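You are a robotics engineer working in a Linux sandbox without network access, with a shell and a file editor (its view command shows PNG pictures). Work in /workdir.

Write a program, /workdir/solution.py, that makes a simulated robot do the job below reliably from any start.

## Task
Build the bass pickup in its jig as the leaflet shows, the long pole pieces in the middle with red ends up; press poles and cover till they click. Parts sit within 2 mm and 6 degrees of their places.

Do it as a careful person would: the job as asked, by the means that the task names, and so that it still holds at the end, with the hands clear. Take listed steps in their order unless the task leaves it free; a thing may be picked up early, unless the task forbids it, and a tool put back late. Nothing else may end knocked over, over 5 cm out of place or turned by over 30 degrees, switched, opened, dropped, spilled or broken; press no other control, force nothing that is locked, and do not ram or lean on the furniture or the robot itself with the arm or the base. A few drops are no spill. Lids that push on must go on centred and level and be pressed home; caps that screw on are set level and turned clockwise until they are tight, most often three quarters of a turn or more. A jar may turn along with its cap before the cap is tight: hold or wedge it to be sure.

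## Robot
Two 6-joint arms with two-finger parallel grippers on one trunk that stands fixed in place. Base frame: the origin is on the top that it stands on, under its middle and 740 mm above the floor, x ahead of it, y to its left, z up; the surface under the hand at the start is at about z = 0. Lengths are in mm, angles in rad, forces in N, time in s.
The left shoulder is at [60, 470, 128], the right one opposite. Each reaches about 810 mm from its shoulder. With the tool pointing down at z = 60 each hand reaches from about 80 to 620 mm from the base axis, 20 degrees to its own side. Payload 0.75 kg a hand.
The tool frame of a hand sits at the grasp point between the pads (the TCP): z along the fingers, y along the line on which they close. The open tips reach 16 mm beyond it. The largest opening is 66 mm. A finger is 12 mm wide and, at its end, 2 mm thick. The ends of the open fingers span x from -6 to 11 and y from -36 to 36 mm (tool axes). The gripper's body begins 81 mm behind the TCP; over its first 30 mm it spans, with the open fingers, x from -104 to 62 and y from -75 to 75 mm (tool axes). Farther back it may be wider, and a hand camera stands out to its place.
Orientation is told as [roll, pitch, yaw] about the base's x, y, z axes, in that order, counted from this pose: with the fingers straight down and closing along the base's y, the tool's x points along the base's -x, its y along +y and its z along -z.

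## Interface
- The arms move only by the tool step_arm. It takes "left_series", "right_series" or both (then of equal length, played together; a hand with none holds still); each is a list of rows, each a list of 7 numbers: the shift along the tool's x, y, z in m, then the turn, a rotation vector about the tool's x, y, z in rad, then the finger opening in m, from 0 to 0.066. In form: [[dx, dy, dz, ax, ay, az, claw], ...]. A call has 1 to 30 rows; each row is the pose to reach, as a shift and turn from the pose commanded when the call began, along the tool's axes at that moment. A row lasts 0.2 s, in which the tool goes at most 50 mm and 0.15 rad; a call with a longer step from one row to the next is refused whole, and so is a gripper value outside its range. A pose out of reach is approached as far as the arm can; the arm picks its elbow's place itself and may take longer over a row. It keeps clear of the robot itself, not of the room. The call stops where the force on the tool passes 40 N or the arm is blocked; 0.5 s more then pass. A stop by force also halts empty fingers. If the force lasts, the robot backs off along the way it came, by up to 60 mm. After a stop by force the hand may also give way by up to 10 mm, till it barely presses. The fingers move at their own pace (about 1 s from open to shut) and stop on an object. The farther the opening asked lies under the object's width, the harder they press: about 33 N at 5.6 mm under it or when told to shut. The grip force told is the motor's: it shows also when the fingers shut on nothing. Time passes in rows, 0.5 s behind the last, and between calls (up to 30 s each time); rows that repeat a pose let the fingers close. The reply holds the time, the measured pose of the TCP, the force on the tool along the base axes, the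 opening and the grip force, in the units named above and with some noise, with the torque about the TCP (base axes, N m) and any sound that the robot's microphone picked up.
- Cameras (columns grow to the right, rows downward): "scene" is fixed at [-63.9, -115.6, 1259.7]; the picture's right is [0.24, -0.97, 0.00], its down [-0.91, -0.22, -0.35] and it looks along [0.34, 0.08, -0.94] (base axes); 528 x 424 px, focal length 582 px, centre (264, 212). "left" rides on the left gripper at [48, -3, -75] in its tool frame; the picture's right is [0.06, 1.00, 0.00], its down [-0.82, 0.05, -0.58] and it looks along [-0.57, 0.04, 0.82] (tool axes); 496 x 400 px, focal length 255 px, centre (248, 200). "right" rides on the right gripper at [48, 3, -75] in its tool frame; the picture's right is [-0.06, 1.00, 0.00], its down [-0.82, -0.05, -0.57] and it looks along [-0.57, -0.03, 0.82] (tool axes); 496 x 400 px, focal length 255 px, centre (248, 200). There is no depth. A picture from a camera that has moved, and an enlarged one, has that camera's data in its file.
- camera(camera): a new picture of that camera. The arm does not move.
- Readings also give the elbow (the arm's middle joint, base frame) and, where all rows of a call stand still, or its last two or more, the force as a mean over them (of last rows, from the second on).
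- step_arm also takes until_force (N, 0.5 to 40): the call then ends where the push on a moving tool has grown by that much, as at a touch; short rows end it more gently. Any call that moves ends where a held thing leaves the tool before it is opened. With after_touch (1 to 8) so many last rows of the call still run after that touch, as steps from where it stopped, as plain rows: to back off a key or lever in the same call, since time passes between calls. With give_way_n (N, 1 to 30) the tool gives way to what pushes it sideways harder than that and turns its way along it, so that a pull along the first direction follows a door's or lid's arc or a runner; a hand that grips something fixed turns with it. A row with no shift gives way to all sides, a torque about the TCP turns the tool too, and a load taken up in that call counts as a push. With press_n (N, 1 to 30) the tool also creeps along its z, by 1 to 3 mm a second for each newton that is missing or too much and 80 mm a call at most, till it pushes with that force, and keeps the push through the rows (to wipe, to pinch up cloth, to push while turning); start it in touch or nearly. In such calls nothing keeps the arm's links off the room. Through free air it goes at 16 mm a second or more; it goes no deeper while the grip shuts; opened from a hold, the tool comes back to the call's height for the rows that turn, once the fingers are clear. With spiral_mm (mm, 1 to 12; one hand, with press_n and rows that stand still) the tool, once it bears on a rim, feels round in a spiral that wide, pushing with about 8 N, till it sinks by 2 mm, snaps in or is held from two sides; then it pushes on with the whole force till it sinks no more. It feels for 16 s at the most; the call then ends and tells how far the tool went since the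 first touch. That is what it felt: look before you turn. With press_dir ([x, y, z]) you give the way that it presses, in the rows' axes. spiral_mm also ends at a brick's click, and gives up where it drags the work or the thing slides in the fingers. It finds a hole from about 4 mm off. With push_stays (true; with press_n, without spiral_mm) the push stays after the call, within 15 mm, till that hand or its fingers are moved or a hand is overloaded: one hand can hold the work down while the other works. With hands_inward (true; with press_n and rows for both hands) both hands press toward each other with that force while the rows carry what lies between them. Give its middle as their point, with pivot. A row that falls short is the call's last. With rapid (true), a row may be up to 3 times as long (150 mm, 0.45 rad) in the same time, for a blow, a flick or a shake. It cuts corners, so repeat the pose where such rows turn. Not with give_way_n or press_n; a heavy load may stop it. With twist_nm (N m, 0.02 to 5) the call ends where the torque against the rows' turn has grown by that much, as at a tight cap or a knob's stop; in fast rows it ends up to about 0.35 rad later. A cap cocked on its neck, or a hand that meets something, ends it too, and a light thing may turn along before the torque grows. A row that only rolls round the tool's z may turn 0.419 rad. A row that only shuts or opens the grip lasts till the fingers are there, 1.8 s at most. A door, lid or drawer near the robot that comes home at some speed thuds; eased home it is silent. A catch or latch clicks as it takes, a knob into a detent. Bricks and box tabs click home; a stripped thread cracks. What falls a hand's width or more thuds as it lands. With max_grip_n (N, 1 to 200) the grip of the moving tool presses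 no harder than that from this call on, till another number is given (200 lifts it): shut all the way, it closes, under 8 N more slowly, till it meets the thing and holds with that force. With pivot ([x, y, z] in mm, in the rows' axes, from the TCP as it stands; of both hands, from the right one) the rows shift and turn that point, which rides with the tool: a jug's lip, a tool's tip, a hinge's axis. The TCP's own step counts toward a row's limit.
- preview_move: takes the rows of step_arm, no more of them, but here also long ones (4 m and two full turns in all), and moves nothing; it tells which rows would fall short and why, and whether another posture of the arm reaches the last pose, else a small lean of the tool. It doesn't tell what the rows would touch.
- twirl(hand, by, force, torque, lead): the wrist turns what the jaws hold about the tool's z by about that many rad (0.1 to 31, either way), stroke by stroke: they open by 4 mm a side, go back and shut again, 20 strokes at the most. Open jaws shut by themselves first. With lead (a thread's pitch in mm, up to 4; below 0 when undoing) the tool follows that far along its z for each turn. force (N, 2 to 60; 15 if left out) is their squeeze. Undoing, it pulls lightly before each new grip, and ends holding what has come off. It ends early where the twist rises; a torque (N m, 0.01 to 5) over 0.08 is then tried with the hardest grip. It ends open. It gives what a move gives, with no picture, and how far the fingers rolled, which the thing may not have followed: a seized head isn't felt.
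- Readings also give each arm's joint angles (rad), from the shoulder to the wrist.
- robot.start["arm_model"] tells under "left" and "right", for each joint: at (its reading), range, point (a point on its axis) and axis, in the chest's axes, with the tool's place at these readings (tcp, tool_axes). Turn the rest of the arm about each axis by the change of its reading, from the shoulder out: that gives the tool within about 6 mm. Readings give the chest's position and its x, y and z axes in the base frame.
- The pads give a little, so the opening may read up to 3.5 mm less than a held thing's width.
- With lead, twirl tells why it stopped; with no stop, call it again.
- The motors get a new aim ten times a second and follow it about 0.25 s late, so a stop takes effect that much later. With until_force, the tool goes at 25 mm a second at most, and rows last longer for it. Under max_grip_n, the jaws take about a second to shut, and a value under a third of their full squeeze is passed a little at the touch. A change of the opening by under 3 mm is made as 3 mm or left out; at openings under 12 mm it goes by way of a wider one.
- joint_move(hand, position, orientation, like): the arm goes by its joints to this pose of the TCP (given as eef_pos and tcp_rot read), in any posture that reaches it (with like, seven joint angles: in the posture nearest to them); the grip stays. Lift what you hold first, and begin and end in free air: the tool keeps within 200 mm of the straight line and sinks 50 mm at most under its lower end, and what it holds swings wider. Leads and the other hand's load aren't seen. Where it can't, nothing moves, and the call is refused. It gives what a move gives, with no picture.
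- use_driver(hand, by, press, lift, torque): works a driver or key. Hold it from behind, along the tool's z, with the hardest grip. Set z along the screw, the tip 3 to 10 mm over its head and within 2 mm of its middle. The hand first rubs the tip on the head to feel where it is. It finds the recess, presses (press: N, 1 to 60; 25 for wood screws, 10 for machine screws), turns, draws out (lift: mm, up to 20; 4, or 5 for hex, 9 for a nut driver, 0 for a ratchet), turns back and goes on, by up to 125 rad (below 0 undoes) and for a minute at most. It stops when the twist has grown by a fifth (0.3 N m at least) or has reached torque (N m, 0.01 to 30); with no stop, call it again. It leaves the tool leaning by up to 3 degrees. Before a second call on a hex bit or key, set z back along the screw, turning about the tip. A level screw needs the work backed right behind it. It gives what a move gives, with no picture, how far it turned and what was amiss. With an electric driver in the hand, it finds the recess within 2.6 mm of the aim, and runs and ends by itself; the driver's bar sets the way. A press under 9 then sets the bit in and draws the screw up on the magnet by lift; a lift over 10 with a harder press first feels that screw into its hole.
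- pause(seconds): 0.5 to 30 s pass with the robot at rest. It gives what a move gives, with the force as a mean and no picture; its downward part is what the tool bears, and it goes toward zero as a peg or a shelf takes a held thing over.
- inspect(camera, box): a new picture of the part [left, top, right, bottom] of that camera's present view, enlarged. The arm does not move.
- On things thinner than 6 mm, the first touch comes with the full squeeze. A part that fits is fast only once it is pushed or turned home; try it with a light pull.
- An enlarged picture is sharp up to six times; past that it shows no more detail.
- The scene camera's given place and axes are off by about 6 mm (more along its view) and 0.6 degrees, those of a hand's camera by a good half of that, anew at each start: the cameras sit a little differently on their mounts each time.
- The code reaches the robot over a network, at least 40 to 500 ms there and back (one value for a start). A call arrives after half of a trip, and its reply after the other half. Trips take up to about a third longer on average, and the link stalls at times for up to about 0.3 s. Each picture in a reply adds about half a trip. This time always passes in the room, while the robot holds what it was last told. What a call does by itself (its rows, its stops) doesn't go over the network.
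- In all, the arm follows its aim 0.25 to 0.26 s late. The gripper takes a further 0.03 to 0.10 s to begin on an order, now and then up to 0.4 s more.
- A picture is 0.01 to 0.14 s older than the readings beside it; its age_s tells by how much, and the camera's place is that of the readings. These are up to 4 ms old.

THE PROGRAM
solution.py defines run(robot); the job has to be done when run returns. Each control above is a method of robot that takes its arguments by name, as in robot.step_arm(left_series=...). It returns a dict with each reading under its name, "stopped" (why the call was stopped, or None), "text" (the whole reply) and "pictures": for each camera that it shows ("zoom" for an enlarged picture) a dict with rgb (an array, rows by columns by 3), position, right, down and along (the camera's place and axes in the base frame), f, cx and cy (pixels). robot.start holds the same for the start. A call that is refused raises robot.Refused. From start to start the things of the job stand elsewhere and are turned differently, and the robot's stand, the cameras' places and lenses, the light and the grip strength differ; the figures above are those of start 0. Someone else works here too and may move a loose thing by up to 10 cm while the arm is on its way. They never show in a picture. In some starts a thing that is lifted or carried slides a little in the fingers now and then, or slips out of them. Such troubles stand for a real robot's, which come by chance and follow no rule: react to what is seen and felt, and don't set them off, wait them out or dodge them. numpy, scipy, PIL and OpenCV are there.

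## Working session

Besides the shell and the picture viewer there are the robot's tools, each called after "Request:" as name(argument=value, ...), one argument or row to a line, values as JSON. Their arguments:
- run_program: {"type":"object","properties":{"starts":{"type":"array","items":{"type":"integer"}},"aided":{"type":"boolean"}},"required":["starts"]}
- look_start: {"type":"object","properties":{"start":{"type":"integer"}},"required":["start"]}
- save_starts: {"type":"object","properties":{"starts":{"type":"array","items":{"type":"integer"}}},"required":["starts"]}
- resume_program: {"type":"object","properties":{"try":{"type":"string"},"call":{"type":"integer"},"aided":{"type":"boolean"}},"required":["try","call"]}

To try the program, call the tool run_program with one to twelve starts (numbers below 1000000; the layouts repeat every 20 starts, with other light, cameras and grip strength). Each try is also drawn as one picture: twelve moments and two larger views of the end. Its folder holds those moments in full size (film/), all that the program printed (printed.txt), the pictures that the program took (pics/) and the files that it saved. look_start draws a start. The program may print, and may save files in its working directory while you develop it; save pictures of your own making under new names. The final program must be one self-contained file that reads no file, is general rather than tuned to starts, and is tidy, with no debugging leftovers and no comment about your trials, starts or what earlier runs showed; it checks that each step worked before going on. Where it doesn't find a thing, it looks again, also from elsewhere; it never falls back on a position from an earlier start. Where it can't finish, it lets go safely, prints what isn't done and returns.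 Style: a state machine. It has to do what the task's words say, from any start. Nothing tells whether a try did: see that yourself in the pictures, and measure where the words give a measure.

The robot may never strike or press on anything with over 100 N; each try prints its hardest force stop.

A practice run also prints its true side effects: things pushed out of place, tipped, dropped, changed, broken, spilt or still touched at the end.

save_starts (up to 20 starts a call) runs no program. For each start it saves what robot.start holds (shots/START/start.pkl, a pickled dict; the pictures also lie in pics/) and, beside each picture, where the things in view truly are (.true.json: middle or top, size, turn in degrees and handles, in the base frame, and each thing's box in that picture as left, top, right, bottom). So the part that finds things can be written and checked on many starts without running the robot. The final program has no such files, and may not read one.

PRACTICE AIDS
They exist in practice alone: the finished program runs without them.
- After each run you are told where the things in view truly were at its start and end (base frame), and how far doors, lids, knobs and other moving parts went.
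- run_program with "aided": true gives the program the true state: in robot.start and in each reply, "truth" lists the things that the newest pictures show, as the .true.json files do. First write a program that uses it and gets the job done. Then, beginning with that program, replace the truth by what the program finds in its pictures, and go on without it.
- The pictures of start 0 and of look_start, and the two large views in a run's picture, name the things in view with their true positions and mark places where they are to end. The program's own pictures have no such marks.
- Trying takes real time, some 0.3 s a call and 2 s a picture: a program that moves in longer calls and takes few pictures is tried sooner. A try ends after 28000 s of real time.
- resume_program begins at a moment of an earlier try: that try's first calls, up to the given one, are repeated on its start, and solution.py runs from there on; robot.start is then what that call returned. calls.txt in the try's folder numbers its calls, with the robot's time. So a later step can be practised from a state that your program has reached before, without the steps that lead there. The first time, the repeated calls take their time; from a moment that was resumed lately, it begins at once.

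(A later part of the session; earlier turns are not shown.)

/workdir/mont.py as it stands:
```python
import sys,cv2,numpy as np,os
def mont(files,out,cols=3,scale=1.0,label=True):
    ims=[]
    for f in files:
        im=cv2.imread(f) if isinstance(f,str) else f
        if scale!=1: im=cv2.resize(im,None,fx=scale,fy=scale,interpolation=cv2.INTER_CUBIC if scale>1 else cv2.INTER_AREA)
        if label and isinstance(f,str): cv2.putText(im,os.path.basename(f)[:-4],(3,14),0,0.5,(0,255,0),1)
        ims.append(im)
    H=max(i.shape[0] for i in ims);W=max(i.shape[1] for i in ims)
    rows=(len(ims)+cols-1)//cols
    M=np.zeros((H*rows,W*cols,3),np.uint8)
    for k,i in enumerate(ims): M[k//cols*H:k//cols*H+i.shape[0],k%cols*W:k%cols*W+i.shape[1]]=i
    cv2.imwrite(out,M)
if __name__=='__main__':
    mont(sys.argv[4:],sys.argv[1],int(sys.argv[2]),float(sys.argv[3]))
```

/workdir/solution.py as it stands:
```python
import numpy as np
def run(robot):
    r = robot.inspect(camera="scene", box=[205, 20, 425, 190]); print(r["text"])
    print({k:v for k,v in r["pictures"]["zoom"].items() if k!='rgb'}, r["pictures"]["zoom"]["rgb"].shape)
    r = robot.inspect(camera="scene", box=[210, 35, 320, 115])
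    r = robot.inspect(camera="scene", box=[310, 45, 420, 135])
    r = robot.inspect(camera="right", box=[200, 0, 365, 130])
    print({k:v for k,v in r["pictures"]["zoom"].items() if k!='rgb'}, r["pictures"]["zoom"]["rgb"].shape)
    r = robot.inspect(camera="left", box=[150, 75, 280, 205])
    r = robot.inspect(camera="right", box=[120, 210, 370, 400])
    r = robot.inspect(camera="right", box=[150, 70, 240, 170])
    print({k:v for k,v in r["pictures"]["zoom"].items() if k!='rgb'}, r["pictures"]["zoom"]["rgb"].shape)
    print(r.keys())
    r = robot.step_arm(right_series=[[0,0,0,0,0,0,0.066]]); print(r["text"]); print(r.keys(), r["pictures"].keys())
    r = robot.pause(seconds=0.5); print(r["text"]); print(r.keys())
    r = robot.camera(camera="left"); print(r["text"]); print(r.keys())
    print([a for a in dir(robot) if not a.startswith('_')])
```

View /workdir/tmp/m.png

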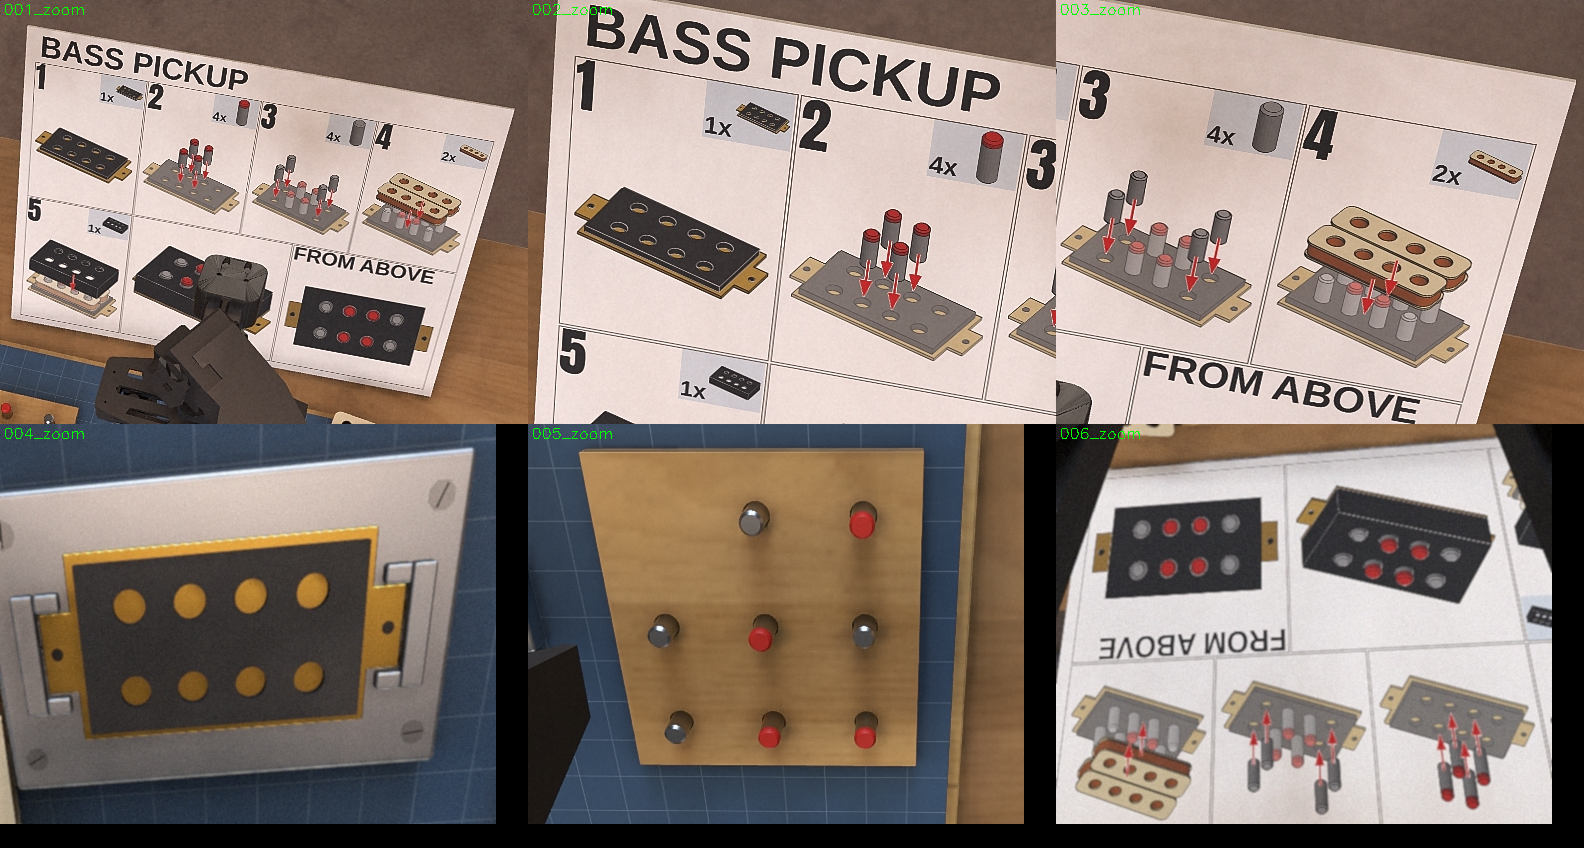

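View /workdir/runs/003_start0/film.png

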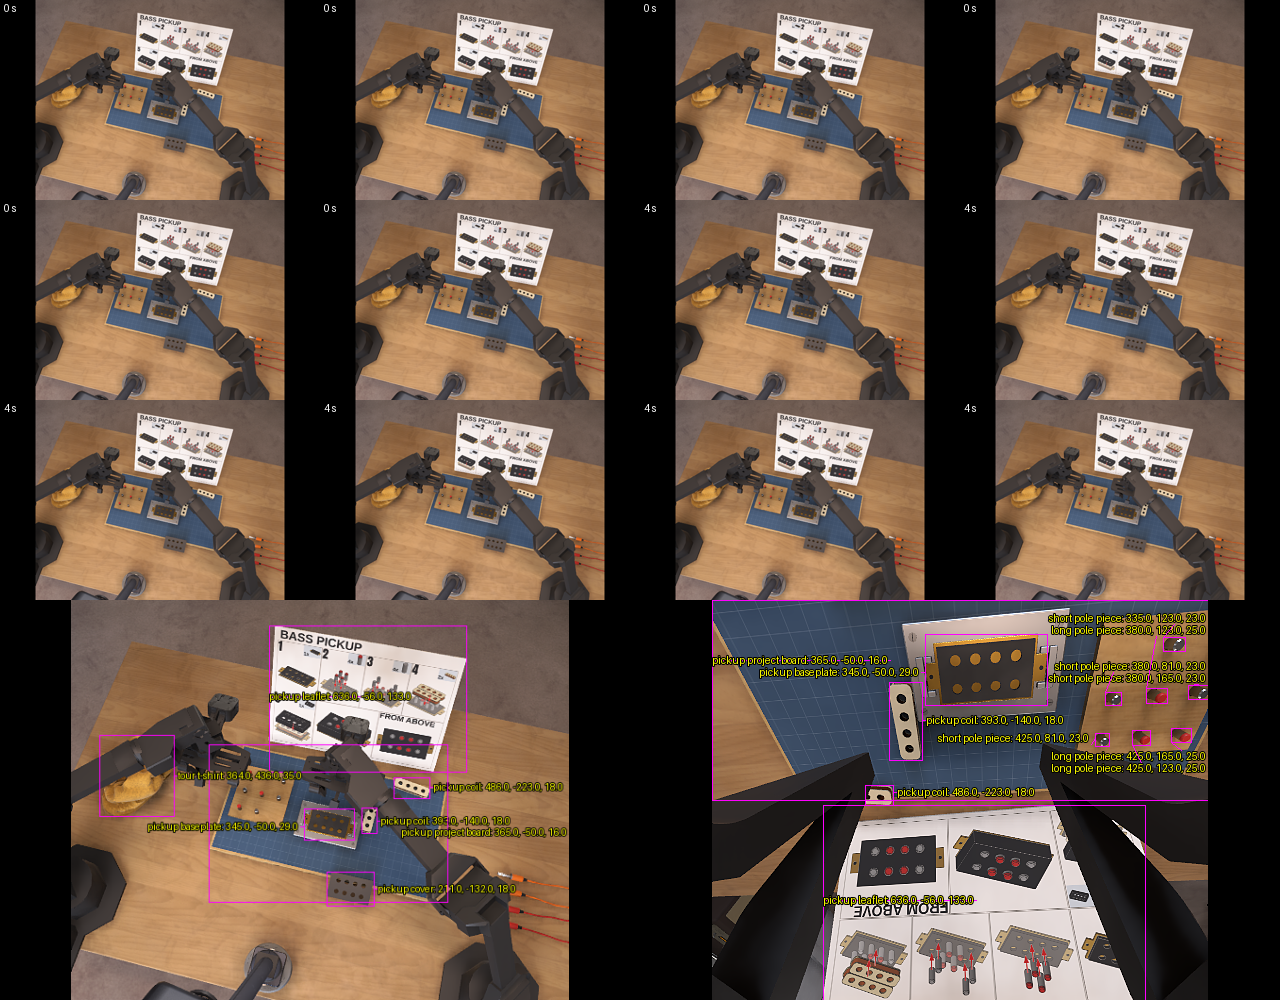

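```bash
cd /workdir
cat > base.py <<'EOF'
import numpy as np, pickle, time
from scipy.spatial.transform import Rotation as Rot
DOWN = np.diag([-1.0, 1.0, -1.0])
def rv(v): return Rot.from_rotvec(v).as_matrix()
def logr(R): return Rot.from_matrix(R).as_rotvec()
def rpy(a): return Rot.from_euler('xyz', a).as_matrix() @ DOWN
def tool(yaw, tilt=0.0): return rv([0,0,yaw]) @ rv([0,-tilt,0]) @ DOWN
class Arm:
    def __init__(s, robot, side, log):
        s.robot, s.side, s.log = robot, side, log
        s.read(robot.start); s.pc, s.Rc = s.p.copy(), s.R.copy(); s.claw = 0.066
    def read(s, r):
        s.r = r
        s.p = np.array(r[s.side+'_eef_pos'], float); s.R = rpy(r[s.side+'_tcp_rot'])
        s.q = np.array(r[s.side+'_joint angles']); s.f = np.array(r[s.side+'_ft_force']); s.gap = r[s.side+'_finger_gap']
    def rows(s, poses, claw=None, **kw):
        if claw is not None: s.claw = claw
        rows = [list(s.Rc.T@(p-s.pc)/1000)+list(logr(s.Rc.T@R))+[s.claw] for p,R in poses]
        rows = [[float(x) for x in r] for r in rows]
        r = s.robot.step_arm(**{s.side+'_series': rows}, **kw)
        s.pc, s.Rc = np.array(poses[-1][0], float), poses[-1][1].copy()
        s.read(r); s.log.append(('move', s.side, s.pc.copy(), s.Rc.copy(), {k:v for k,v in r.items() if k!='pictures'}))
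        return r
    def go(s, p, R=None, step=30, hold=1, claw=None, **kw):
        p = np.array(p, float); R = s.Rc if R is None else R
        w = logr(R@s.Rc.T); n = int(max(1, np.ceil(np.linalg.norm(p-s.pc)/step), np.ceil(np.linalg.norm(w)/0.14)))
        P = [(s.pc+(p-s.pc)*k/n, rv(w*k/n)@s.Rc) for k in range(1, n+1)] + [(p, R)]*hold
        for i in range(0, len(P), 30): r = s.rows(P[i:i+30], claw, **kw)
        return r
    def show(s, t=''):
        print(t, 'cmd', s.pc.round(1), 'err', (s.p-s.pc).round(1), 'rot', np.degrees(logr(s.R@s.Rc.T)).round(2), 'q', s.q, 'f', s.f, 'gap', s.gap, s.r['stopped'])
    def pic(s, box=None, cam=None):
        cam = cam or s.side
        r = s.robot.camera(camera=cam) if box is None else s.robot.inspect(camera=cam, box=[int(b) for b in box])
        p = r['pictures'][cam if box is None else 'zoom']
        s.log.append(('pic', cam, p, r.get('truth'), s.p.copy(), s.R.copy(), s.q.copy(), s.gap)); return p
EOF
cat > exp.py <<'EOF'
def run(robot):
    import os; print(os.getcwd(), os.listdir('.'), os.path.exists('/workdir/base.py'), os.cpu_count())
    log=[]; L=Arm(robot,'left',log); R=Arm(robot,'right',log)
    t0=time.time()
    R.go([300,-300,230]); R.show('R')
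    yaw=np.radians(-60); T=tool(yaw,np.radians(20))
    L.go([380,123,150],T); L.show(); L.pic()
    L.go([380,123,70],T,claw=0.02,hold=5); L.show(); L.pic(); L.pic(box=[186,130,310,230])
    L.go([380,123,110],T); L.show()
    L.go([345,-50,110],T); L.show(); L.pic()
    L.go([345,-50,70],T,claw=0.0095,hold=5); L.show(); L.pic(); L.pic(box=[124,50,372,250]); L.pic(cam='scene')
    print('t',time.time()-t0)
    for ax in range(3):
        for d in [1]*6+[-1]*12+[1]*6:
            e=np.zeros(3); e[ax]=d
            L.go(L.pc+e,hold=0); L.show(f'ax{ax}')
    print('t',time.time()-t0)
    pickle.dump(log,open('log.pkl','wb'))
EOF
cat base.py exp.py > solution.py
```

```text
(no output)
```

Request:
run_program(
  starts=[0],
  aided=true,
)

```text
start 0: the program ran to its end; ended at 81 s after 85 calls; force stops 0; side effects: none; picture: runs/004_start0/film.png
truly, at the start (base frame, mm): pickup coil middle [393.0, -140.0, 18.0], turned -3.0 degrees; pickup coil middle [486.0, -223.0, 18.0], turned -98.0 degrees; short pole piece middle [380.0, 165.0, 23.0], turned -90.0 degrees; long pole piece middle [425.0, 165.0, 25.0], turned -90.0 degrees; long pole piece middle [335.0, 165.0, 25.0], turned -90.0 degrees; short pole piece middle [380.0, 81.0, 23.0], turned -90.0 degrees; short pole piece middle [425.0, 81.0, 23.0], turned -90.0 degrees; long pole piece middle [380.0, 123.0, 25.0], turned -90.0 degrees; long pole piece middle [425.0, 123.0, 25.0], turned -90.0 degrees; short pole piece middle [335.0, 123.0, 23.0], turned -90.0 degrees; pickup cover middle [211.0, -132.0, 18.0], turned -89.0 degrees; pickup baseplate middle [345.0, -50.0, 29.0], turned -90.0 degrees; pickup project board middle [365.0, -50.0, 16.0], turned -90.0 degrees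; pickup leaflet middle [636.0, -56.0, 133.0], turned -88.0 degrees; tour t-shirt middle [364.0, 436.0, 35.0], its own corners (two of the hem, then the upper outer ends) [[388.0, 376.0, 1.0], [341.0, 427.0, 1.0], [375.0, 542.0, 1.0], [403.0, 460.0, 1.0]], the middle of its top edge [386.0, 452.0, 77.0], 17% lying open
truly, at the end (base frame, mm): pickup coil middle [393.0, -140.0, 18.0], turned -3.0 degrees; pickup coil middle [486.0, -223.0, 18.0], turned -98.0 degrees; pickup cover middle [211.0, -132.0, 18.0], turned -89.0 degrees; pickup baseplate middle [345.0, -50.0, 29.0], turned -90.0 degrees; pickup project board middle [365.0, -50.0, 16.0], turned -90.0 degrees; pickup leaflet middle [636.0, -56.0, 133.0], turned -88.0 degrees; orange patch plug middle [292.0, -489.0, 7.0], turned 172.0 degrees; orange patch plug middle [328.0, -489.0, 7.0], turned 11.0 degrees; red patch plug middle [253.0, -489.0, 7.0], turned 8.0 degrees; red patch plug middle [217.0, -489.0, 7.0], turned 155.0 degrees; orange patch lead middle [310.0, -600.0, 3.0]; red patch lead middle [235.0, -600.0, 3.0]
] gap 8.8 None
ax2 cmd [345. -50.  73.] err [-0.3  1.1 -9.1] rot [1.19 0.13 0.18] q [ 1.075  0.682  0.     1.124 -0.019  1.007  0.037] f [ 2.6 -4.8 -0.7] gap 8.8 None
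ax2 cmd [345. -50.  72.] err [-0.2  0.9 -7.9] rot [1.09 0.19 0.15] q [ 1.075  0.682  0.     1.124 -0.019  1.005  0.037] f [ 3.6 -6.   0.8] gap 8.8 None
ax2 cmd [345. -50.  71.] err [ 0.   0.7 -6.8] rot [0.99 0.13 0.15] q [ 1.075  0.682  0.     1.124 -0.019  1.004  0.037] f [ 2.7 -6.3  1.6] gap 8.8 None
ax2 cmd [345. -50.  70.] err [-0.1  0.4 -5.7] rot [0.99 0.13 0.15] q [ 1.075  0.682  0.     1.124 -0.019  1.002  0.037] f [ 1.9 -3.8  0.2] gap 8.8 None
ax2 cmd [345. -50.  69.] err [ 0.1  0.1 -5. ] rot [0.79 0.02 0.15] q [ 1.075  0.682  0.     1.126 -0.019  0.998  0.037] f [  5.7 -10.1   1.9] gap 8.8 None
ax2 cmd [345. -50.  68.] err [ 0.4 -0.1 -4. ] rot [ 0.74 -0.01  0.15] q [ 1.075  0.682  0.     1.126 -0.019  0.995  0.037] f [ 5.9 -8.8  1.9] gap 8.8 None
ax2 cmd [345. -50.  67.] err [ 0.5 -0.2 -3. ] rot [ 0.64 -0.07  0.15] q [ 1.075  0.682  0.     1.127 -0.019  0.993  0.037] f [ 3.1 -7.2  1.2] gap 8.8 None
ax2 cmd [345. -50.  66.] err [ 0.5 -0.1 -2.2] rot [ 0.64 -0.07  0.15] q [ 1.075  0.682  0.     1.127 -0.019  0.993  0.037] f [ 2.6 -6.3  1.7] gap 8.8 None
ax2 cmd [345. -50.  65.] err [ 0.7 -1.  -0.8] rot [ 0.49 -0.15  0.15] q [ 1.075  0.682  0.     1.127 -0.019  0.988  0.037] f [ 4.7 -8.9  2.8] gap 8.8 None
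ax2 cmd [345. -50.  64.] err [ 0.7 -1.  -0.3] rot [ 0.34 -0.24  0.15] q [ 1.075  0.682  0.     1.131 -0.019  0.984  0.037] f [ 4.  -8.4  3.7] gap 8.8 None
ax2 cmd [345. -50.  65.] err [ 0.7 -0.9 -1.8] rot [ 0.34 -0.24  0.15] q [ 1.075  0.682  0.     1.131 -0.019  0.984  0.037] f [ 1.5 -3.1  1.6] gap 8.8 None
ax2 cmd [345. -50.  66.] err [ 0.7 -0.8 -2.9] rot [ 0.34 -0.24  0.15] q [ 1.075  0.682  0.     1.131 -0.019  0.984  0.037] f [ 1.4 -1.4  0. ] gap 8.8 None
ax2 cmd [345. -50.  67.] err [ 0.7 -0.8 -4. ] rot [ 0.44 -0.18  0.15] q [ 1.075  0.682  0.     1.131 -0.019  0.984  0.037] f [ 1.2 -1.7 -0.1] gap 8.8 None
ax2 cmd [345. -50.  68.] err [ 0.4  0.  -5.2] rot [ 0.64 -0.07  0.15] q [ 1.075  0.682  0.     1.131 -0.019  0.988  0.037] f [-0.1 -0.2 -2.1] gap 8.8 None
ax2 cmd [345. -50.  69.] err [ 0.2  0.5 -6.3] rot [ 0.74 -0.01  0.15] q [ 1.073  0.682  0.     1.131 -0.019  0.991  0.037] f [-2.7  4.1 -1.9] gap 8.8 None
ax2 cmd [345. -50.  70.] err [ 0.2  0.6 -7.2] rot [0.79 0.02 0.15] q [ 1.073  0.682  0.     1.131 -0.019  0.993  0.037] f [-0.7  0.5 -1.6] gap 8.8 None
t 54.59039092063904
```

```bash
cd /workdir; d=$(ls -d runs/* | tail -1); ls $d $d/pics; cat $d/printed.txt
```

```text
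runs/004_start0:
calls.txt
film
film.png
log.pkl
pics
printed.txt
solution.py

runs/004_start0/pics:
000_left.json
000_left.png
000_right.json
000_right.png
000_scene.json
000_scene.png
003_left.json
003_left.png
006_left.json
006_left.png
007_zoom.json
007_zoom.png
011_left.json
011_left.png
013_left.json
013_left.png
014_zoom.json
014_zoom.png
015_scene.json
015_scene.png
/workdir/runs/004_start0 ['.link', 'solution.py', 'printed.txt', 'pics'] True 2
R cmd [ 300. -300.  230.] err [1.  1.5 0.1] rot [ 0.17  0.46 -0.12] q [ 0.616 -0.197  0.     1.78   0.003  1.578  0.618] f [9.6 8.1 6.5] gap 66.1 None
 cmd [380. 123. 150.] err [ 0.5 -0.1  6.5] rot [-0.16 -0.52  0.04] q [ 0.789  0.182  0.     1.62   0.099  0.997 -0.3  ] f [ 1.4 -2.   5. ] gap 66.1 None
 cmd [380. 123.  70.] err [ 1.4 -2.3  7.2] rot [-0.44 -0.26 -0.1 ] q [ 0.789  0.278  0.     1.765  0.131  0.759 -0.34 ] f [ 1.4 -2.3  6. ] gap 20.3 None
 cmd [380. 123. 110.] err [ -2.6   2.  -13.9] rot [ 1.17  1.42 -0.21] q [ 0.789  0.251  0.     1.723  0.12   0.866 -0.326] f [-1.3  0.6 -6.4] gap 20.3 None
 cmd [345. -50. 110.] err [-1.2  2.1  2.8] rot [ 0.11 -0.18  0.15] q [ 1.073  0.628  0.     1.061 -0.014  1.105  0.031] f [-9.3 17.5 -3.6] gap 20.3 None
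 cmd [345. -50.  70.] err [0.3 0.4 5.4] rot [-0.11 -0.5   0.04] q [ 1.073  0.66   0.     1.134 -0.019  0.995  0.033] f [ 1.5 -3.4  4.6] gap 8.8 None
t 11.109187841415405
ax0 cmd [346. -50.  70.] err [-0.8  0.7  2.2] rot [ 0.19 -0.32  0.03] q [ 1.073  0.665  0.     1.134 -0.019  0.995  0.033] f [-7.7 13.4 -1.5] gap 8.8 None
ax0 cmd [347. -50.  70.] err [-1.4  0.8  1.9] rot [ 0.19 -0.32  0.03] q [ 1.073  0.665  0.     1.134 -0.019  0.995  0.033] f [-6.9 12.1  0.7] gap 8.8 None
ax0 cmd [348. -50.  70.] err [-1.5  0.6  1.3] rot [ 0.19 -0.32  0.03] q [ 1.072  0.668  0.     1.129 -0.019  0.997  0.031] f [-10.1  16.6  -2. ] gap 8.8 None
ax0 cmd [349. -50.  70.] err [-1.2  0.6  0.9] rot [ 0.25 -0.42  0.07] q [ 1.07   0.672  0.     1.122 -0.019  0.998  0.03 ] f [-10.   16.4  -1. ] gap 8.8 None
ax0 cmd [350. -50.  70.] err [-1.   0.3  1.3] rot [ 0.25 -0.42  0.07] q [ 1.068  0.675  0.     1.117 -0.017  1.002  0.028] f [-9.2 17.5 -1.3] gap 8.8 None
ax0 cmd [351. -50.  70.] err [-1.3  0.6  1.5] rot [ 0.25 -0.42  0.07] q [ 1.066  0.675  0.     1.117 -0.017  1.002  0.026] f [-8.7 12.9 -0.7] gap 8.8 None
ax0 cmd [350. -50.  70.] err [-0.2  0.5  1.6] rot [ 0.25 -0.42  0.07] q [ 1.066  0.675  0.     1.115 -0.017  1.002  0.026] f [-5.   8.1  0.4] gap 8.8 None
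ax0 cmd [349. -50.  70.] err [0.8 0.5 1.5] rot [ 0.25 -0.42  0.07] q [ 1.066  0.675  0.     1.115 -0.017  1.002  0.026] f [-2.9  6.6  0. ] gap 8.8 None
ax0 cmd [348. -50.  70.] err [1.7 0.4 1.4] rot [ 0.19 -0.32  0.15] q [ 1.066  0.675  0.     1.115 -0.017  1.002  0.026] f [-2.6  5.   0.7] gap 8.8 None
ax0 cmd [347. -50.  70.] err [1.8 0.  0.6] rot [ 0.29 -0.27  0.15] q [ 1.068  0.675  0.     1.117 -0.017  1.002  0.028] f [ 3.6 -6.8  3.4] gap 8.8 None
ax0 cmd [346. -50.  70.] err [ 2.6  0.4 -0.1] rot [ 0.39 -0.21  0.15] q [ 1.068  0.675  0.     1.119 -0.017  1.002  0.028] f [ 4.7 -6.6  4.3] gap 8.8 None
ax0 cmd [345. -50.  70.] err [ 2.4  0.7 -1.6] rot [ 0.54 -0.12  0.15] q [ 1.07   0.675  0.     1.124 -0.017  1.     0.031] f [ 5.7 -8.5  3.5] gap 8.8 None
ax0 cmd [344. -50.  70.] err [ 2.1  0.4 -1.8] rot [ 0.54 -0.12  0.15] q [ 1.073  0.675  0.     1.124 -0.019  0.998  0.033] f [ 3.7 -5.7  2.2] gap 8.8 None
ax0 cmd [343. -50.  70.] err [ 1.7  1.1 -3.9] rot [ 0.74 -0.01  0.15] q [ 1.075  0.675  0.     1.131 -0.019  0.997  0.037] f [  6.  -10.2   2.8] gap 8.8 None
ax0 cmd [342. -50.  70.] err [ 1.2  1.7 -6.9] rot [0.99 0.13 0.15] q [ 1.077  0.675  0.     1.14  -0.021  0.993  0.038] f [  7.  -11.9   1.6] gap 8.8 None
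ax0 cmd [341. -50.  70.] err [ 1.6  1.4 -6.9] rot [0.99 0.13 0.15] q [ 1.077  0.675  0.     1.14  -0.021  0.993  0.04 ] f [ 3.8 -5.8 -0.1] gap 8.8 None
ax0 cmd [340. -50.  70.] err [ 1.2  1.  -7. ] rot [0.99 0.13 0.15] q [ 1.08   0.675  0.     1.141 -0.023  0.993  0.044] f [ 5.1 -8.4  0.9] gap 8.8 None
ax0 cmd [339. -50.  70.] err [ 1.4  1.4 -8.2] rot [1.04 0.16 0.15] q [ 1.082  0.675  0.     1.145 -0.023  0.99   0.045] f [  6.8 -12.6   1.1] gap 8.8 None
ax0 cmd [340. -50.  70.] err [ 0.3  1.4 -8.5] rot [1.04 0.16 0.15] q [ 1.082  0.675  0.     1.147 -0.023  0.99   0.045] f [ 3.8 -4.8  0. ] gap 8.8 None
ax0 cmd [341. -50.  70.] err [-0.8  1.4 -8.4] rot [1.04 0.16 0.15] q [ 1.082  0.675  0.     1.147 -0.023  0.988  0.045] f [ 1.2 -2.3 -2.1] gap 8.8 None
ax0 cmd [342. -50.  70.] err [-1.7  1.4 -8.3] rot [1.04 0.16 0.15] q [ 1.082  0.675  0.     1.147 -0.023  0.988  0.045] f [-0.4  0.5 -1.7] gap 8.8 None
ax0 cmd [343. -50.  70.] err [-2.3  1.5 -8.1] rot [1.09 0.07 0.18] q [ 1.08   0.675  0.     1.147 -0.023  0.99   0.044] f [-4.1  6.  -3.3] gap 8.8 None
ax0 cmd [344. -50.  70.] err [-2.4  0.9 -6.2] rot [ 0.94 -0.02  0.07] q [ 1.08   0.675  0.     1.141 -0.023  0.991  0.042] f [-6.5 11.  -3.5] gap 8.8 None
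ax0 cmd [345. -50.  70.] err [-1.6  0.7 -4.2] rot [ 0.74 -0.13  0.07] q [ 1.077  0.675  0.     1.134 -0.021  0.995  0.038] f [-8.4 12.4 -2.8] gap 8.8 None
ax1 cmd [345. -49.  70.] err [-1.2 -0.3 -4.1] rot [ 0.74 -0.13  0.07] q [ 1.077  0.675  0.     1.134 -0.021  0.995  0.038] f [-1.1 -0.7  0.3] gap 8.8 None
ax1 cmd [345. -48.  70.] err [-0.9 -1.1 -4.2] rot [ 0.74 -0.13  0.07] q [ 1.077  0.675  0.     1.134 -0.021  0.995  0.037] f [ 4.4 -8.9  2.4] gap 8.8 None
ax1 cmd [345. -47.  70.] err [-1.1 -0.7 -6.4] rot [1.04 0.04 0.07] q [ 1.075  0.675  0.     1.14  -0.021  0.995  0.037] f [  5.6 -11.7   2.7] gap 8.8 None
ax1 cmd [345. -46.  70.] err [-0.2 -0.5 -7.1] rot [1.09 0.07 0.07] q [ 1.073  0.675  0.     1.145 -0.019  0.991  0.033] f [  6.4 -12.7   1.3] gap 8.8 None
ax1 cmd [345. -45.  70.] err [ -0.8  -0.2 -10.2] rot [1.29 0.18 0.07] q [ 1.072  0.674  0.     1.154 -0.019  0.986  0.033] f [  7.  -14.7   1.5] gap 8.8 None
ax1 cmd [345. -44.  70.] err [ -0.1   0.3 -11.4] rot [1.39 0.24 0.07] q [ 1.07   0.674  0.     1.157 -0.019  0.986  0.03 ] f [  7.6 -15.3   0.2] gap 8.8 None
ax1 cmd [345. -45.  70.] err [  0.    1.2 -11.3] rot [1.29 0.18 0.07] q [ 1.07   0.674  0.     1.157 -0.019  0.984  0.03 ] f [ 1.6 -5.1 -2.8] gap 8.8 None
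ax1 cmd [345. -46.  70.] err [  0.1   2.1 -11.1] rot [1.29 0.18 0.07] q [ 1.07   0.674  0.     1.157 -0.019  0.984  0.03 ] f [-1.8  3.3 -2.9] gap 8.8 None
ax1 cmd [345. -47.  70.] err [  0.3   2.8 -10.5] rot [1.29 0.18 0.07] q [ 1.07   0.674  0.     1.157 -0.019  0.984  0.03 ] f [-1.4  2.9 -2.6] gap 8.8 None
ax1 cmd [345. -48.  70.] err [ 0.7  2.9 -9.3] rot [1.09 0.07 0.07] q [ 1.07   0.674  0.     1.154 -0.019  0.984  0.03 ] f [-5.  10.2 -3.8] gap 8.8 None
ax1 cmd [345. -49.  70.] err [ 0.9  3.3 -7.3] rot [ 0.94 -0.02  0.07] q [ 1.07   0.674  0.     1.147 -0.019  0.988  0.03 ] f [-5.2 10.6 -3.5] gap 8.8 None
ax1 cmd [345. -50.  70.] err [ 1.2  3.3 -5.4] rot [ 0.84 -0.08  0.07] q [ 1.07   0.674  0.     1.141 -0.019  0.991  0.03 ] f [-6.5 12.4 -3.4] gap 8.8 None
ax1 cmd [345. -51.  70.] err [ 1.1  2.7 -3.7] rot [ 0.64 -0.07  0.15] q [ 1.072  0.674  0.     1.134 -0.019  0.993  0.031] f [-6.8 15.2 -2.6] gap 8.8 None
ax1 cmd [345. -52.  70.] err [1.1 2.  0. ] rot [ 0.39 -0.21  0.15] q [ 1.073  0.674  0.     1.124 -0.019  0.998  0.033] f [-8.4 16.1 -3.4] gap 8.8 None
ax1 cmd [345. -53.  70.] err [1.4 1.9 1.4] rot [ 0.16 -0.28  0.13] q [ 1.073  0.674  0.     1.119 -0.019  1.002  0.033] f [-9.1 17.3 -2. ] gap 8.8 None
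ax1 cmd [345. -54.  70.] err [1.1 2.1 0.8] rot [ 0.16 -0.28  0.13] q [ 1.075  0.677  0.     1.114 -0.019  1.004  0.035] f [-8.5 16.4 -2. ] gap 8.8 None
ax1 cmd [345. -55.  70.] err [1.7 2.2 1.6] rot [ 0.16 -0.28  0.13] q [ 1.075  0.681  0.     1.107 -0.019  1.007  0.035] f [-9.3 17.6 -1.7] gap 8.8 None
ax1 cmd [345. -56.  70.] err [1.6 1.9 1.3] rot [ 0.16 -0.28  0.13] q [ 1.075  0.684  0.     1.1   -0.019  1.009  0.037] f [-8.9 17.4 -1.9] gap 8.8 None
ax1 cmd [345. -55.  70.] err [1.5 0.7 1.4] rot [ 0.16 -0.28  0.13] q [ 1.077  0.684  0.     1.1   -0.019  1.009  0.037] f [-4.9  9.2 -0.8] gap 8.8 None
ax1 cmd [345. -54.  70.] err [ 1.5 -0.3  1.3] rot [ 0.16 -0.28  0.13] q [ 1.077  0.686  0.     1.1   -0.021  1.009  0.037] f [ 2.1 -3.1  3.4] gap 8.8 None
ax1 cmd [345. -53.  70.] err [ 0.7 -0.2 -0.9] rot [ 0.34 -0.24  0.15] q [ 1.077  0.686  0.     1.107 -0.021  1.005  0.037] f [ 2.9 -7.7  2.6] gap 8.8 None
ax1 cmd [345. -52.  70.] err [ 0.3 -0.2 -3.2] rot [ 0.54 -0.12  0.15] q [ 1.077  0.686  0.     1.114 -0.021  1.004  0.037] f [ 5.2 -9.4  3.5] gap 8.8 None
ax1 cmd [345. -51.  70.] err [ 0.1  0.2 -5.2] rot [0.79 0.02 0.15] q [ 1.075  0.686  0.     1.119 -0.021  1.002  0.037] f [  5.1 -11.1   2.4] gap 8.8 None
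ax1 cmd [345. -50.  70.] err [-0.2 -0.2 -6. ] rot [0.89 0.08 0.15] q [ 1.075  0.686  0.     1.122 -0.021  1.     0.037] f [  6.  -12.5   1.5] gap 8.8 None
ax2 cmd [345. -50.  71.] err [-0.3  0.1 -7.4] rot [0.99 0.13 0.15] q [ 1.075  0.684  0.     1.124 -0.021  1.     0.037] f [  6.4 -12.6   2.1] gap 8.8 None
ax2 cmd [345. -50.  72.] err [-0.3  0.2 -8.5] rot [0.99 0.13 0.15] q [ 1.075  0.684  0.     1.124 -0.021  1.     0.037] f [ 2.2 -3.8  0.2] gap 8.8 None
ax2 cmd [345. -50.  73.] err [-0.2  0.3 -9.4] rot [0.99 0.13 0.15] q [ 1.075  0.684  0.     1.124 -0.019  1.     0.037] f [ 1.4 -1.8 -1.9] gap 8.8 None
ax2 cmd [345. -50.  74.] err [ -0.3   0.4 -10.7] rot [1.04 0.16 0.15] q [ 1.075  0.684  0.     1.124 -0.019  1.002  0.037] f [ 0.4 -2.  -3.3] gap 8.8 None
ax2 cmd [345. -50.  75.] err [ -0.3   0.4 -11.5] rot [1.04 0.16 0.15] q [ 1.075  0.684  0.     1.124 -0.019  1.002  0.037] f [ 1.4 -2.  -2.4] gap 8.8 None
ax2 cmd [345. -50.  76.] err [ -0.5   1.2 -12.8] rot [1.29 0.18 0.18] q [ 1.075  0.684  0.     1.124 -0.019  1.005  0.037] f [ 0.5 -1.5 -3.2] gap 8.8 None
ax2 cmd [345. -50.  75.] err [ -0.4   1.2 -11.6] rot [1.19 0.13 0.18] q [ 1.075  0.684  0.     1.124 -0.019  1.007  0.037] f [-0.8  0.9 -2.5] gap 8.8 None
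ax2 cmd [345. -50.  74.] err [ -0.4   1.1 -10.3] rot [1.19 0.13 0.18] q [ 1.075  0.684  0.     1.124 -0.019  1.007  0.037] f [ 0.  -1.  -1.2] gap 8.8 None
ax2 cmd [345. -50.  73.] err [-0.3  1.1 -9.1] rot [1.19 0.13 0.18] q [ 1.075  0.682  0.     1.124 -0.019  1.007  0.037] f [ 2.6 -4.8 -0.7] gap 8.8 None
ax2 cmd [345. -50.  72.] err [-0.2  0.9 -7.9] rot [1.09 0.19 0.15] q [ 1.075  0.682  0.     1.124 -0.019  1.005  0.037] f [ 3.6 -6.   0.8] gap 8.8 None
ax2 cmd [345. -50.  71.] err [ 0.   0.7 -6.8] rot [0.99 0.13 0.15] q [ 1.075  0.682  0.     1.124 -0.019  1.004  0.037] f [ 2.7 -6.3  1.6] gap 8.8 None
ax2 cmd [345. -50.  70.] err [-0.1  0.4 -5.7] rot [0.99 0.13 0.15] q [ 1.075  0.682  0.     1.124 -0.019  1.002  0.037] f [ 1.9 -3.8  0.2] gap 8.8 None
ax2 cmd [345. -50.  69.] err [ 0.1  0.1 -5. ] rot [0.79 0.02 0.15] q [ 1.075  0.682  0.     1.126 -0.019  0.998  0.037] f [  5.7 -10.1   1.9] gap 8.8 None
ax2 cmd [345. -50.  68.] err [ 0.4 -0.1 -4. ] rot [ 0.74 -0.01  0.15] q [ 1.075  0.682  0.     1.126 -0.019  0.995  0.037] f [ 5.9 -8.8  1.9] gap 8.8 None
ax2 cmd [345. -50.  67.] err [ 0.5 -0.2 -3. ] rot [ 0.64 -0.07  0.15] q [ 1.075  0.682  0.     1.127 -0.019  0.993  0.037] f [ 3.1 -7.2  1.2] gap 8.8 None
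ax2 cmd [345. -50.  66.] err [ 0.5 -0.1 -2.2] rot [ 0.64 -0.07  0.15] q [ 1.075  0.682  0.     1.127 -0.019  0.993  0.037] f [ 2.6 -6.3  1.7] gap 8.8 None
ax2 cmd [345. -50.  65.] err [ 0.7 -1.  -0.8] rot [ 0.49 -0.15  0.15] q [ 1.075  0.682  0.     1.127 -0.019  0.988  0.037] f [ 4.7 -8.9  2.8] gap 8.8 None
ax2 cmd [345. -50.  64.] err [ 0.7 -1.  -0.3] rot [ 0.34 -0.24  0.15] q [ 1.075  0.682  0.     1.131 -0.019  0.984  0.037] f [ 4.  -8.4  3.7] gap 8.8 None
ax2 cmd [345. -50.  65.] err [ 0.7 -0.9 -1.8] rot [ 0.34 -0.24  0.15] q [ 1.075  0.682  0.     1.131 -0.019  0.984  0.037] f [ 1.5 -3.1  1.6] gap 8.8 None
ax2 cmd [345. -50.  66.] err [ 0.7 -0.8 -2.9] rot [ 0.34 -0.24  0.15] q [ 1.075  0.682  0.     1.131 -0.019  0.984  0.037] f [ 1.4 -1.4  0. ] gap 8.8 None
ax2 cmd [345. -50.  67.] err [ 0.7 -0.8 -4. ] rot [ 0.44 -0.18  0.15] q [ 1.075  0.682  0.     1.131 -0.019  0.984  0.037] f [ 1.2 -1.7 -0.1] gap 8.8 None
ax2 cmd [345. -50.  68.] err [ 0.4  0.  -5.2] rot [ 0.64 -0.07  0.15] q [ 1.075  0.682  0.     1.131 -0.019  0.988  0.037] f [-0.1 -0.2 -2.1] gap 8.8 None
ax2 cmd [345. -50.  69.] err [ 0.2  0.5 -6.3] rot [ 0.74 -0.01  0.15] q [ 1.073  0.682  0.     1.131 -0.019  0.991  0.037] f [-2.7  4.1 -1.9] gap 8.8 None
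ax2 cmd [345. -50.  70.] err [ 0.2  0.6 -7.2] rot [0.79 0.02 0.15] q [ 1.073  0.682  0.     1.131 -0.019  0.993  0.037] f [-0.7  0.5 -1.6] gap 8.8 None
t 54.59039092063904
```

```bash
cd /workdir; d=runs/004_start0/pics; python3 mont.py tmp/m.png 3 1 $d/003_left.png $d/006_left.png $d/007_zoom.png $d/011_left.png $d/013_left.png $d/014_zoom.png
```

```text
(no output)
```

View /workdir/tmp/m.png

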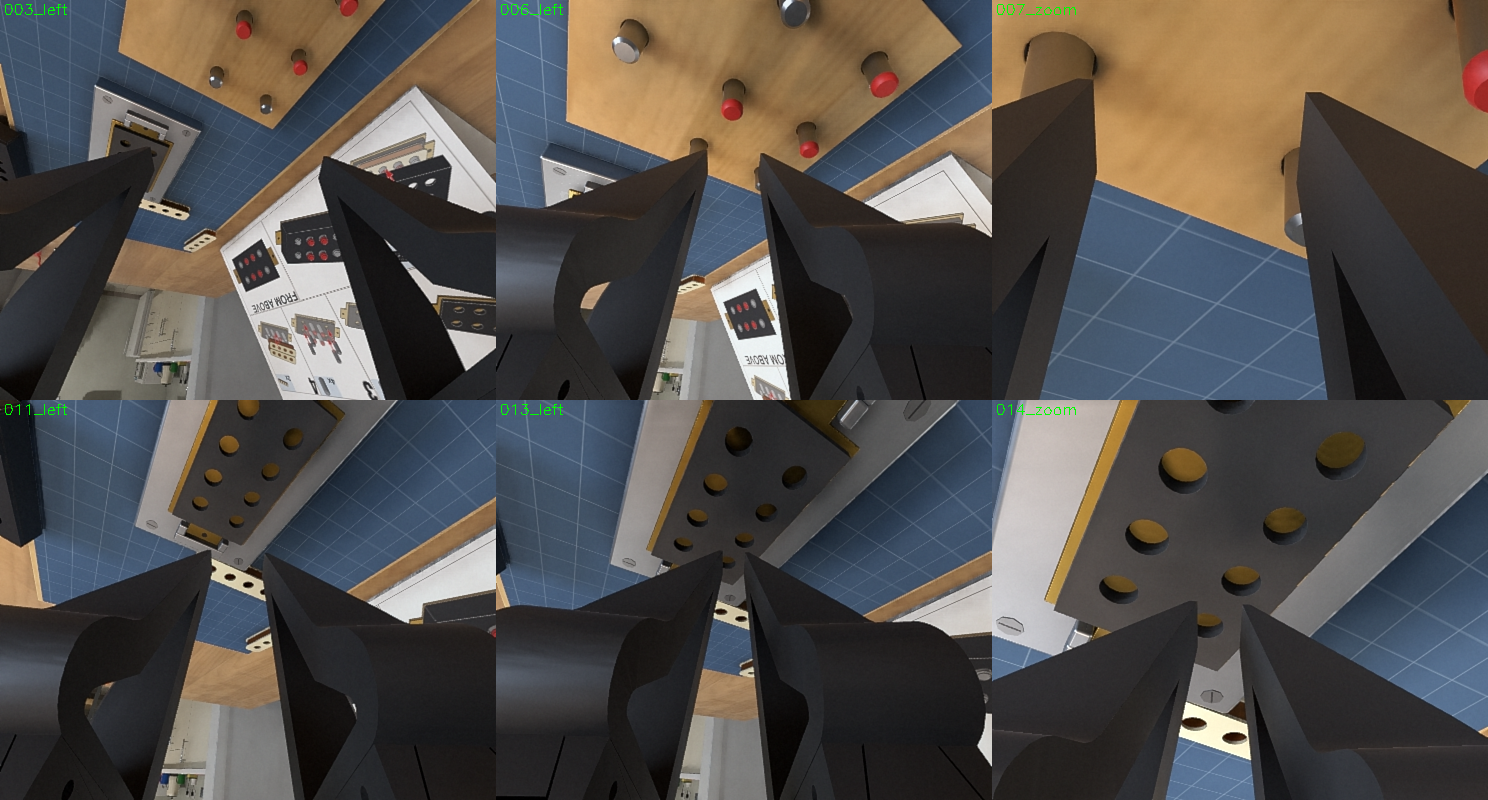

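```bash
cd /workdir; cat > kin.py <<'EOF'
import numpy as np
from base import *
class Kin:
    def __init__(s, start, side):
        m=start['arm_model'][side]; use=[i for i,a in enumerate(m['axis']) if np.linalg.norm(a)>0.5]; s.use=use
        ch=np.array([0,0,start['chest position'][2]])
        s.q0=np.array(m['at'])[use]; s.pt=np.array(m['point'])[use]+ch; s.ax=np.array(m['axis'])[use]
        s.ax/=np.linalg.norm(s.ax,axis=1)[:,None]
        s.p0=np.array(m['tcp'])+ch; U,_,V=np.linalg.svd(np.array(m['tool_axes']).T); s.R0=U@V
    def fk(s,q):
        R=np.eye(3); t=np.zeros(3); A=[];P=[]
        for a,c,d in zip(s.ax,s.pt,q-s.q0):
            A.append(R@a);P.append(R@c+t)
            Q=rv(a*d); t=t+R@(c-Q@c); R=R@Q
        p=R@s.p0+t; A=np.array(A)
        return p,R@s.R0,np.vstack([np.cross(A,p-np.array(P)).T,A.T])
    def ik(s,p,R,q):
        q=np.array(q,float)
        for _ in range(30):
            a,B,J=s.fk(q); e=np.r_[p-a,logr(R@B.T)]
            d=np.linalg.solve(J,e); q+=d*min(1,0.3/np.abs(d).max())
            if np.abs(d).max()<1e-7: break
        return q
EOF
cat > an1.py <<'EOF'
from kin import *
np.set_printoptions(precision=4,suppress=True,linewidth=160)
st=pickle.load(open('shots/0/start.pkl','rb')); K=Kin(st,'left')
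log=pickle.load(open('runs/004_start0/log.pkl','rb'))
E=[];T=[];Q=[];C=[];D=[]
for l in log:
    if l[0]=='move' and l[1]=='left':
        r=l[4]; q=np.array(r['left_joint angles'])[K.use]; p,R,J=K.fk(q)
        D.append(p-r['left_eef_pos'])
        qm=K.ik(np.array(r['left_eef_pos']),rpy(r['left_tcp_rot']),q); qc=K.ik(l[2],l[3],q)
        W=np.r_[np.array(r['left_ft_force'])/1000,r['left_wrist_torque']]
        E.append(qc-qm);T.append(J.T@W);Q.append(qm);C.append(qc)
E,T,Q,C,D=map(np.array,(E,T,Q,C,D))
print('fk err',D[:5].round(1),D[5:].mean(0),D[5:].std(0))
for i in range(6):
    a=np.polyfit(E[5:,i],T[5:,i],1); print(i,'k,b',a,'res',np.std(T[5:,i]-np.polyval(a,E[5:,i])),'e range',E[5:,i].min(),E[5:,i].max())
import matplotlib; matplotlib.use('Agg'); import matplotlib.pyplot as plt
f,ax=plt.subplots(2,3,figsize=(14,7))
for i in range(6): a=ax.flat[i]; a.plot(C[4:,i],'.-'); a.plot(Q[4:,i],'.-')
plt.savefig('tmp/m.png')
EOF
python3 an1.py; pip list 2>/dev/null | head -30
```

```text
fk err [[ 0.5  0.2  0. ]
 [-0.2  0.3 -0.5]
 [-0.6 -0.   0.6]
 [ 0.4  0.2  0.1]
 [ 0.5  0.4 -0.4]] [ 0.0157 -0.093   0.3908] [0.3267 0.2422 0.4535]
0 k,b [-104.859    -0.1353] res 0.2608059007892765 e range -0.006263977839692236 0.002516784124380056
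1 k,b [57.9606  0.632 ] res 1.5194717057637865 e range -0.025510841797703354 0.00701933064106941
2 k,b [-428.6424    1.6873] res 1.3470231689610883 e range -0.00922953197205012 0.016326851624511418
3 k,b [18.7585 -0.1565] res 0.08327274261670672 e range 0.006155266945856452 0.012526895046801392
4 k,b [356.7753   1.7729] res 1.2986142847001105 e range -0.012867995866018167 0.0019703347678242666
5 k,b [0.7925 0.012 ] res 0.025016275087326432 e range -0.012686889711297132 -0.0011128482309021859Traceback (most recent call last):
  File "/workdir/an1.py", line 17, in <module>
    import matplotlib; matplotlib.use('Agg'); import matplotlib.pyplot as plt
    ^^^^^^^^^^^^^^^^^
ModuleNotFoundError: No module named 'matplotlib'
```

```bash
cd /workdir; cat > plot.py <<'EOF'
import numpy as np,cv2
COL=[(255,0,0),(0,0,255),(0,160,0),(0,160,200),(200,0,200),(0,0,0)]
def panel(series,title='',W=480,H=260,line=True):
    im=np.full((H,W,3),255,np.uint8)
    S=[(np.arange(len(s)),np.asarray(s,float)) if not isinstance(s,tuple) else (np.asarray(s[0],float),np.asarray(s[1],float)) for s in series]
    x0=min(np.nanmin(s[0]) for s in S);x1=max(np.nanmax(s[0]) for s in S);y0=min(np.nanmin(s[1]) for s in S);y1=max(np.nanmax(s[1]) for s in S)
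    X=lambda x:int(55+(x-x0)/(x1-x0+1e-12)*(W-65)); Y=lambda y:int(H-20-(y-y0)/(y1-y0+1e-12)*(H-40))
    for y in np.linspace(y0,y1,5): cv2.line(im,(55,Y(y)),(W-10,Y(y)),(225,)*3); cv2.putText(im,f'{y:.4g}',(0,Y(y)+4),0,0.38,(0,0,0),1)
    for x in np.linspace(x0,x1,5): cv2.line(im,(X(x),20),(X(x),H-20),(225,)*3); cv2.putText(im,f'{x:.4g}',(X(x)-20,H-5),0,0.38,(0,0,0),1)
    for k,(x,y) in enumerate(S):
        P=[(X(a),Y(b)) for a,b in zip(x,y) if np.isfinite(b)]
        for p in P: cv2.circle(im,p,2,COL[k%6],-1)
        if line: cv2.polylines(im,[np.array(P)],False,COL[k%6])
    cv2.putText(im,title,(60,13),0,0.45,(0,0,0),1); return im
def save(panels,cols=3,out='tmp/m.png'):
    from mont import mont; mont(panels,out,cols)
EOF
sed -i '/^import matplotlib/,$d' an1.py; cat >> an1.py <<'EOF'
from plot import *
save([panel([C[4:,i],Q[4:,i]],f'j{i} cmd,meas') for i in range(6)]+[panel([(E[4:,i],T[4:,i])],f'tau vs e {i}',line=False) for i in range(6)])
EOF
python3 an1.py >/dev/null
```

```text
(no output)
```

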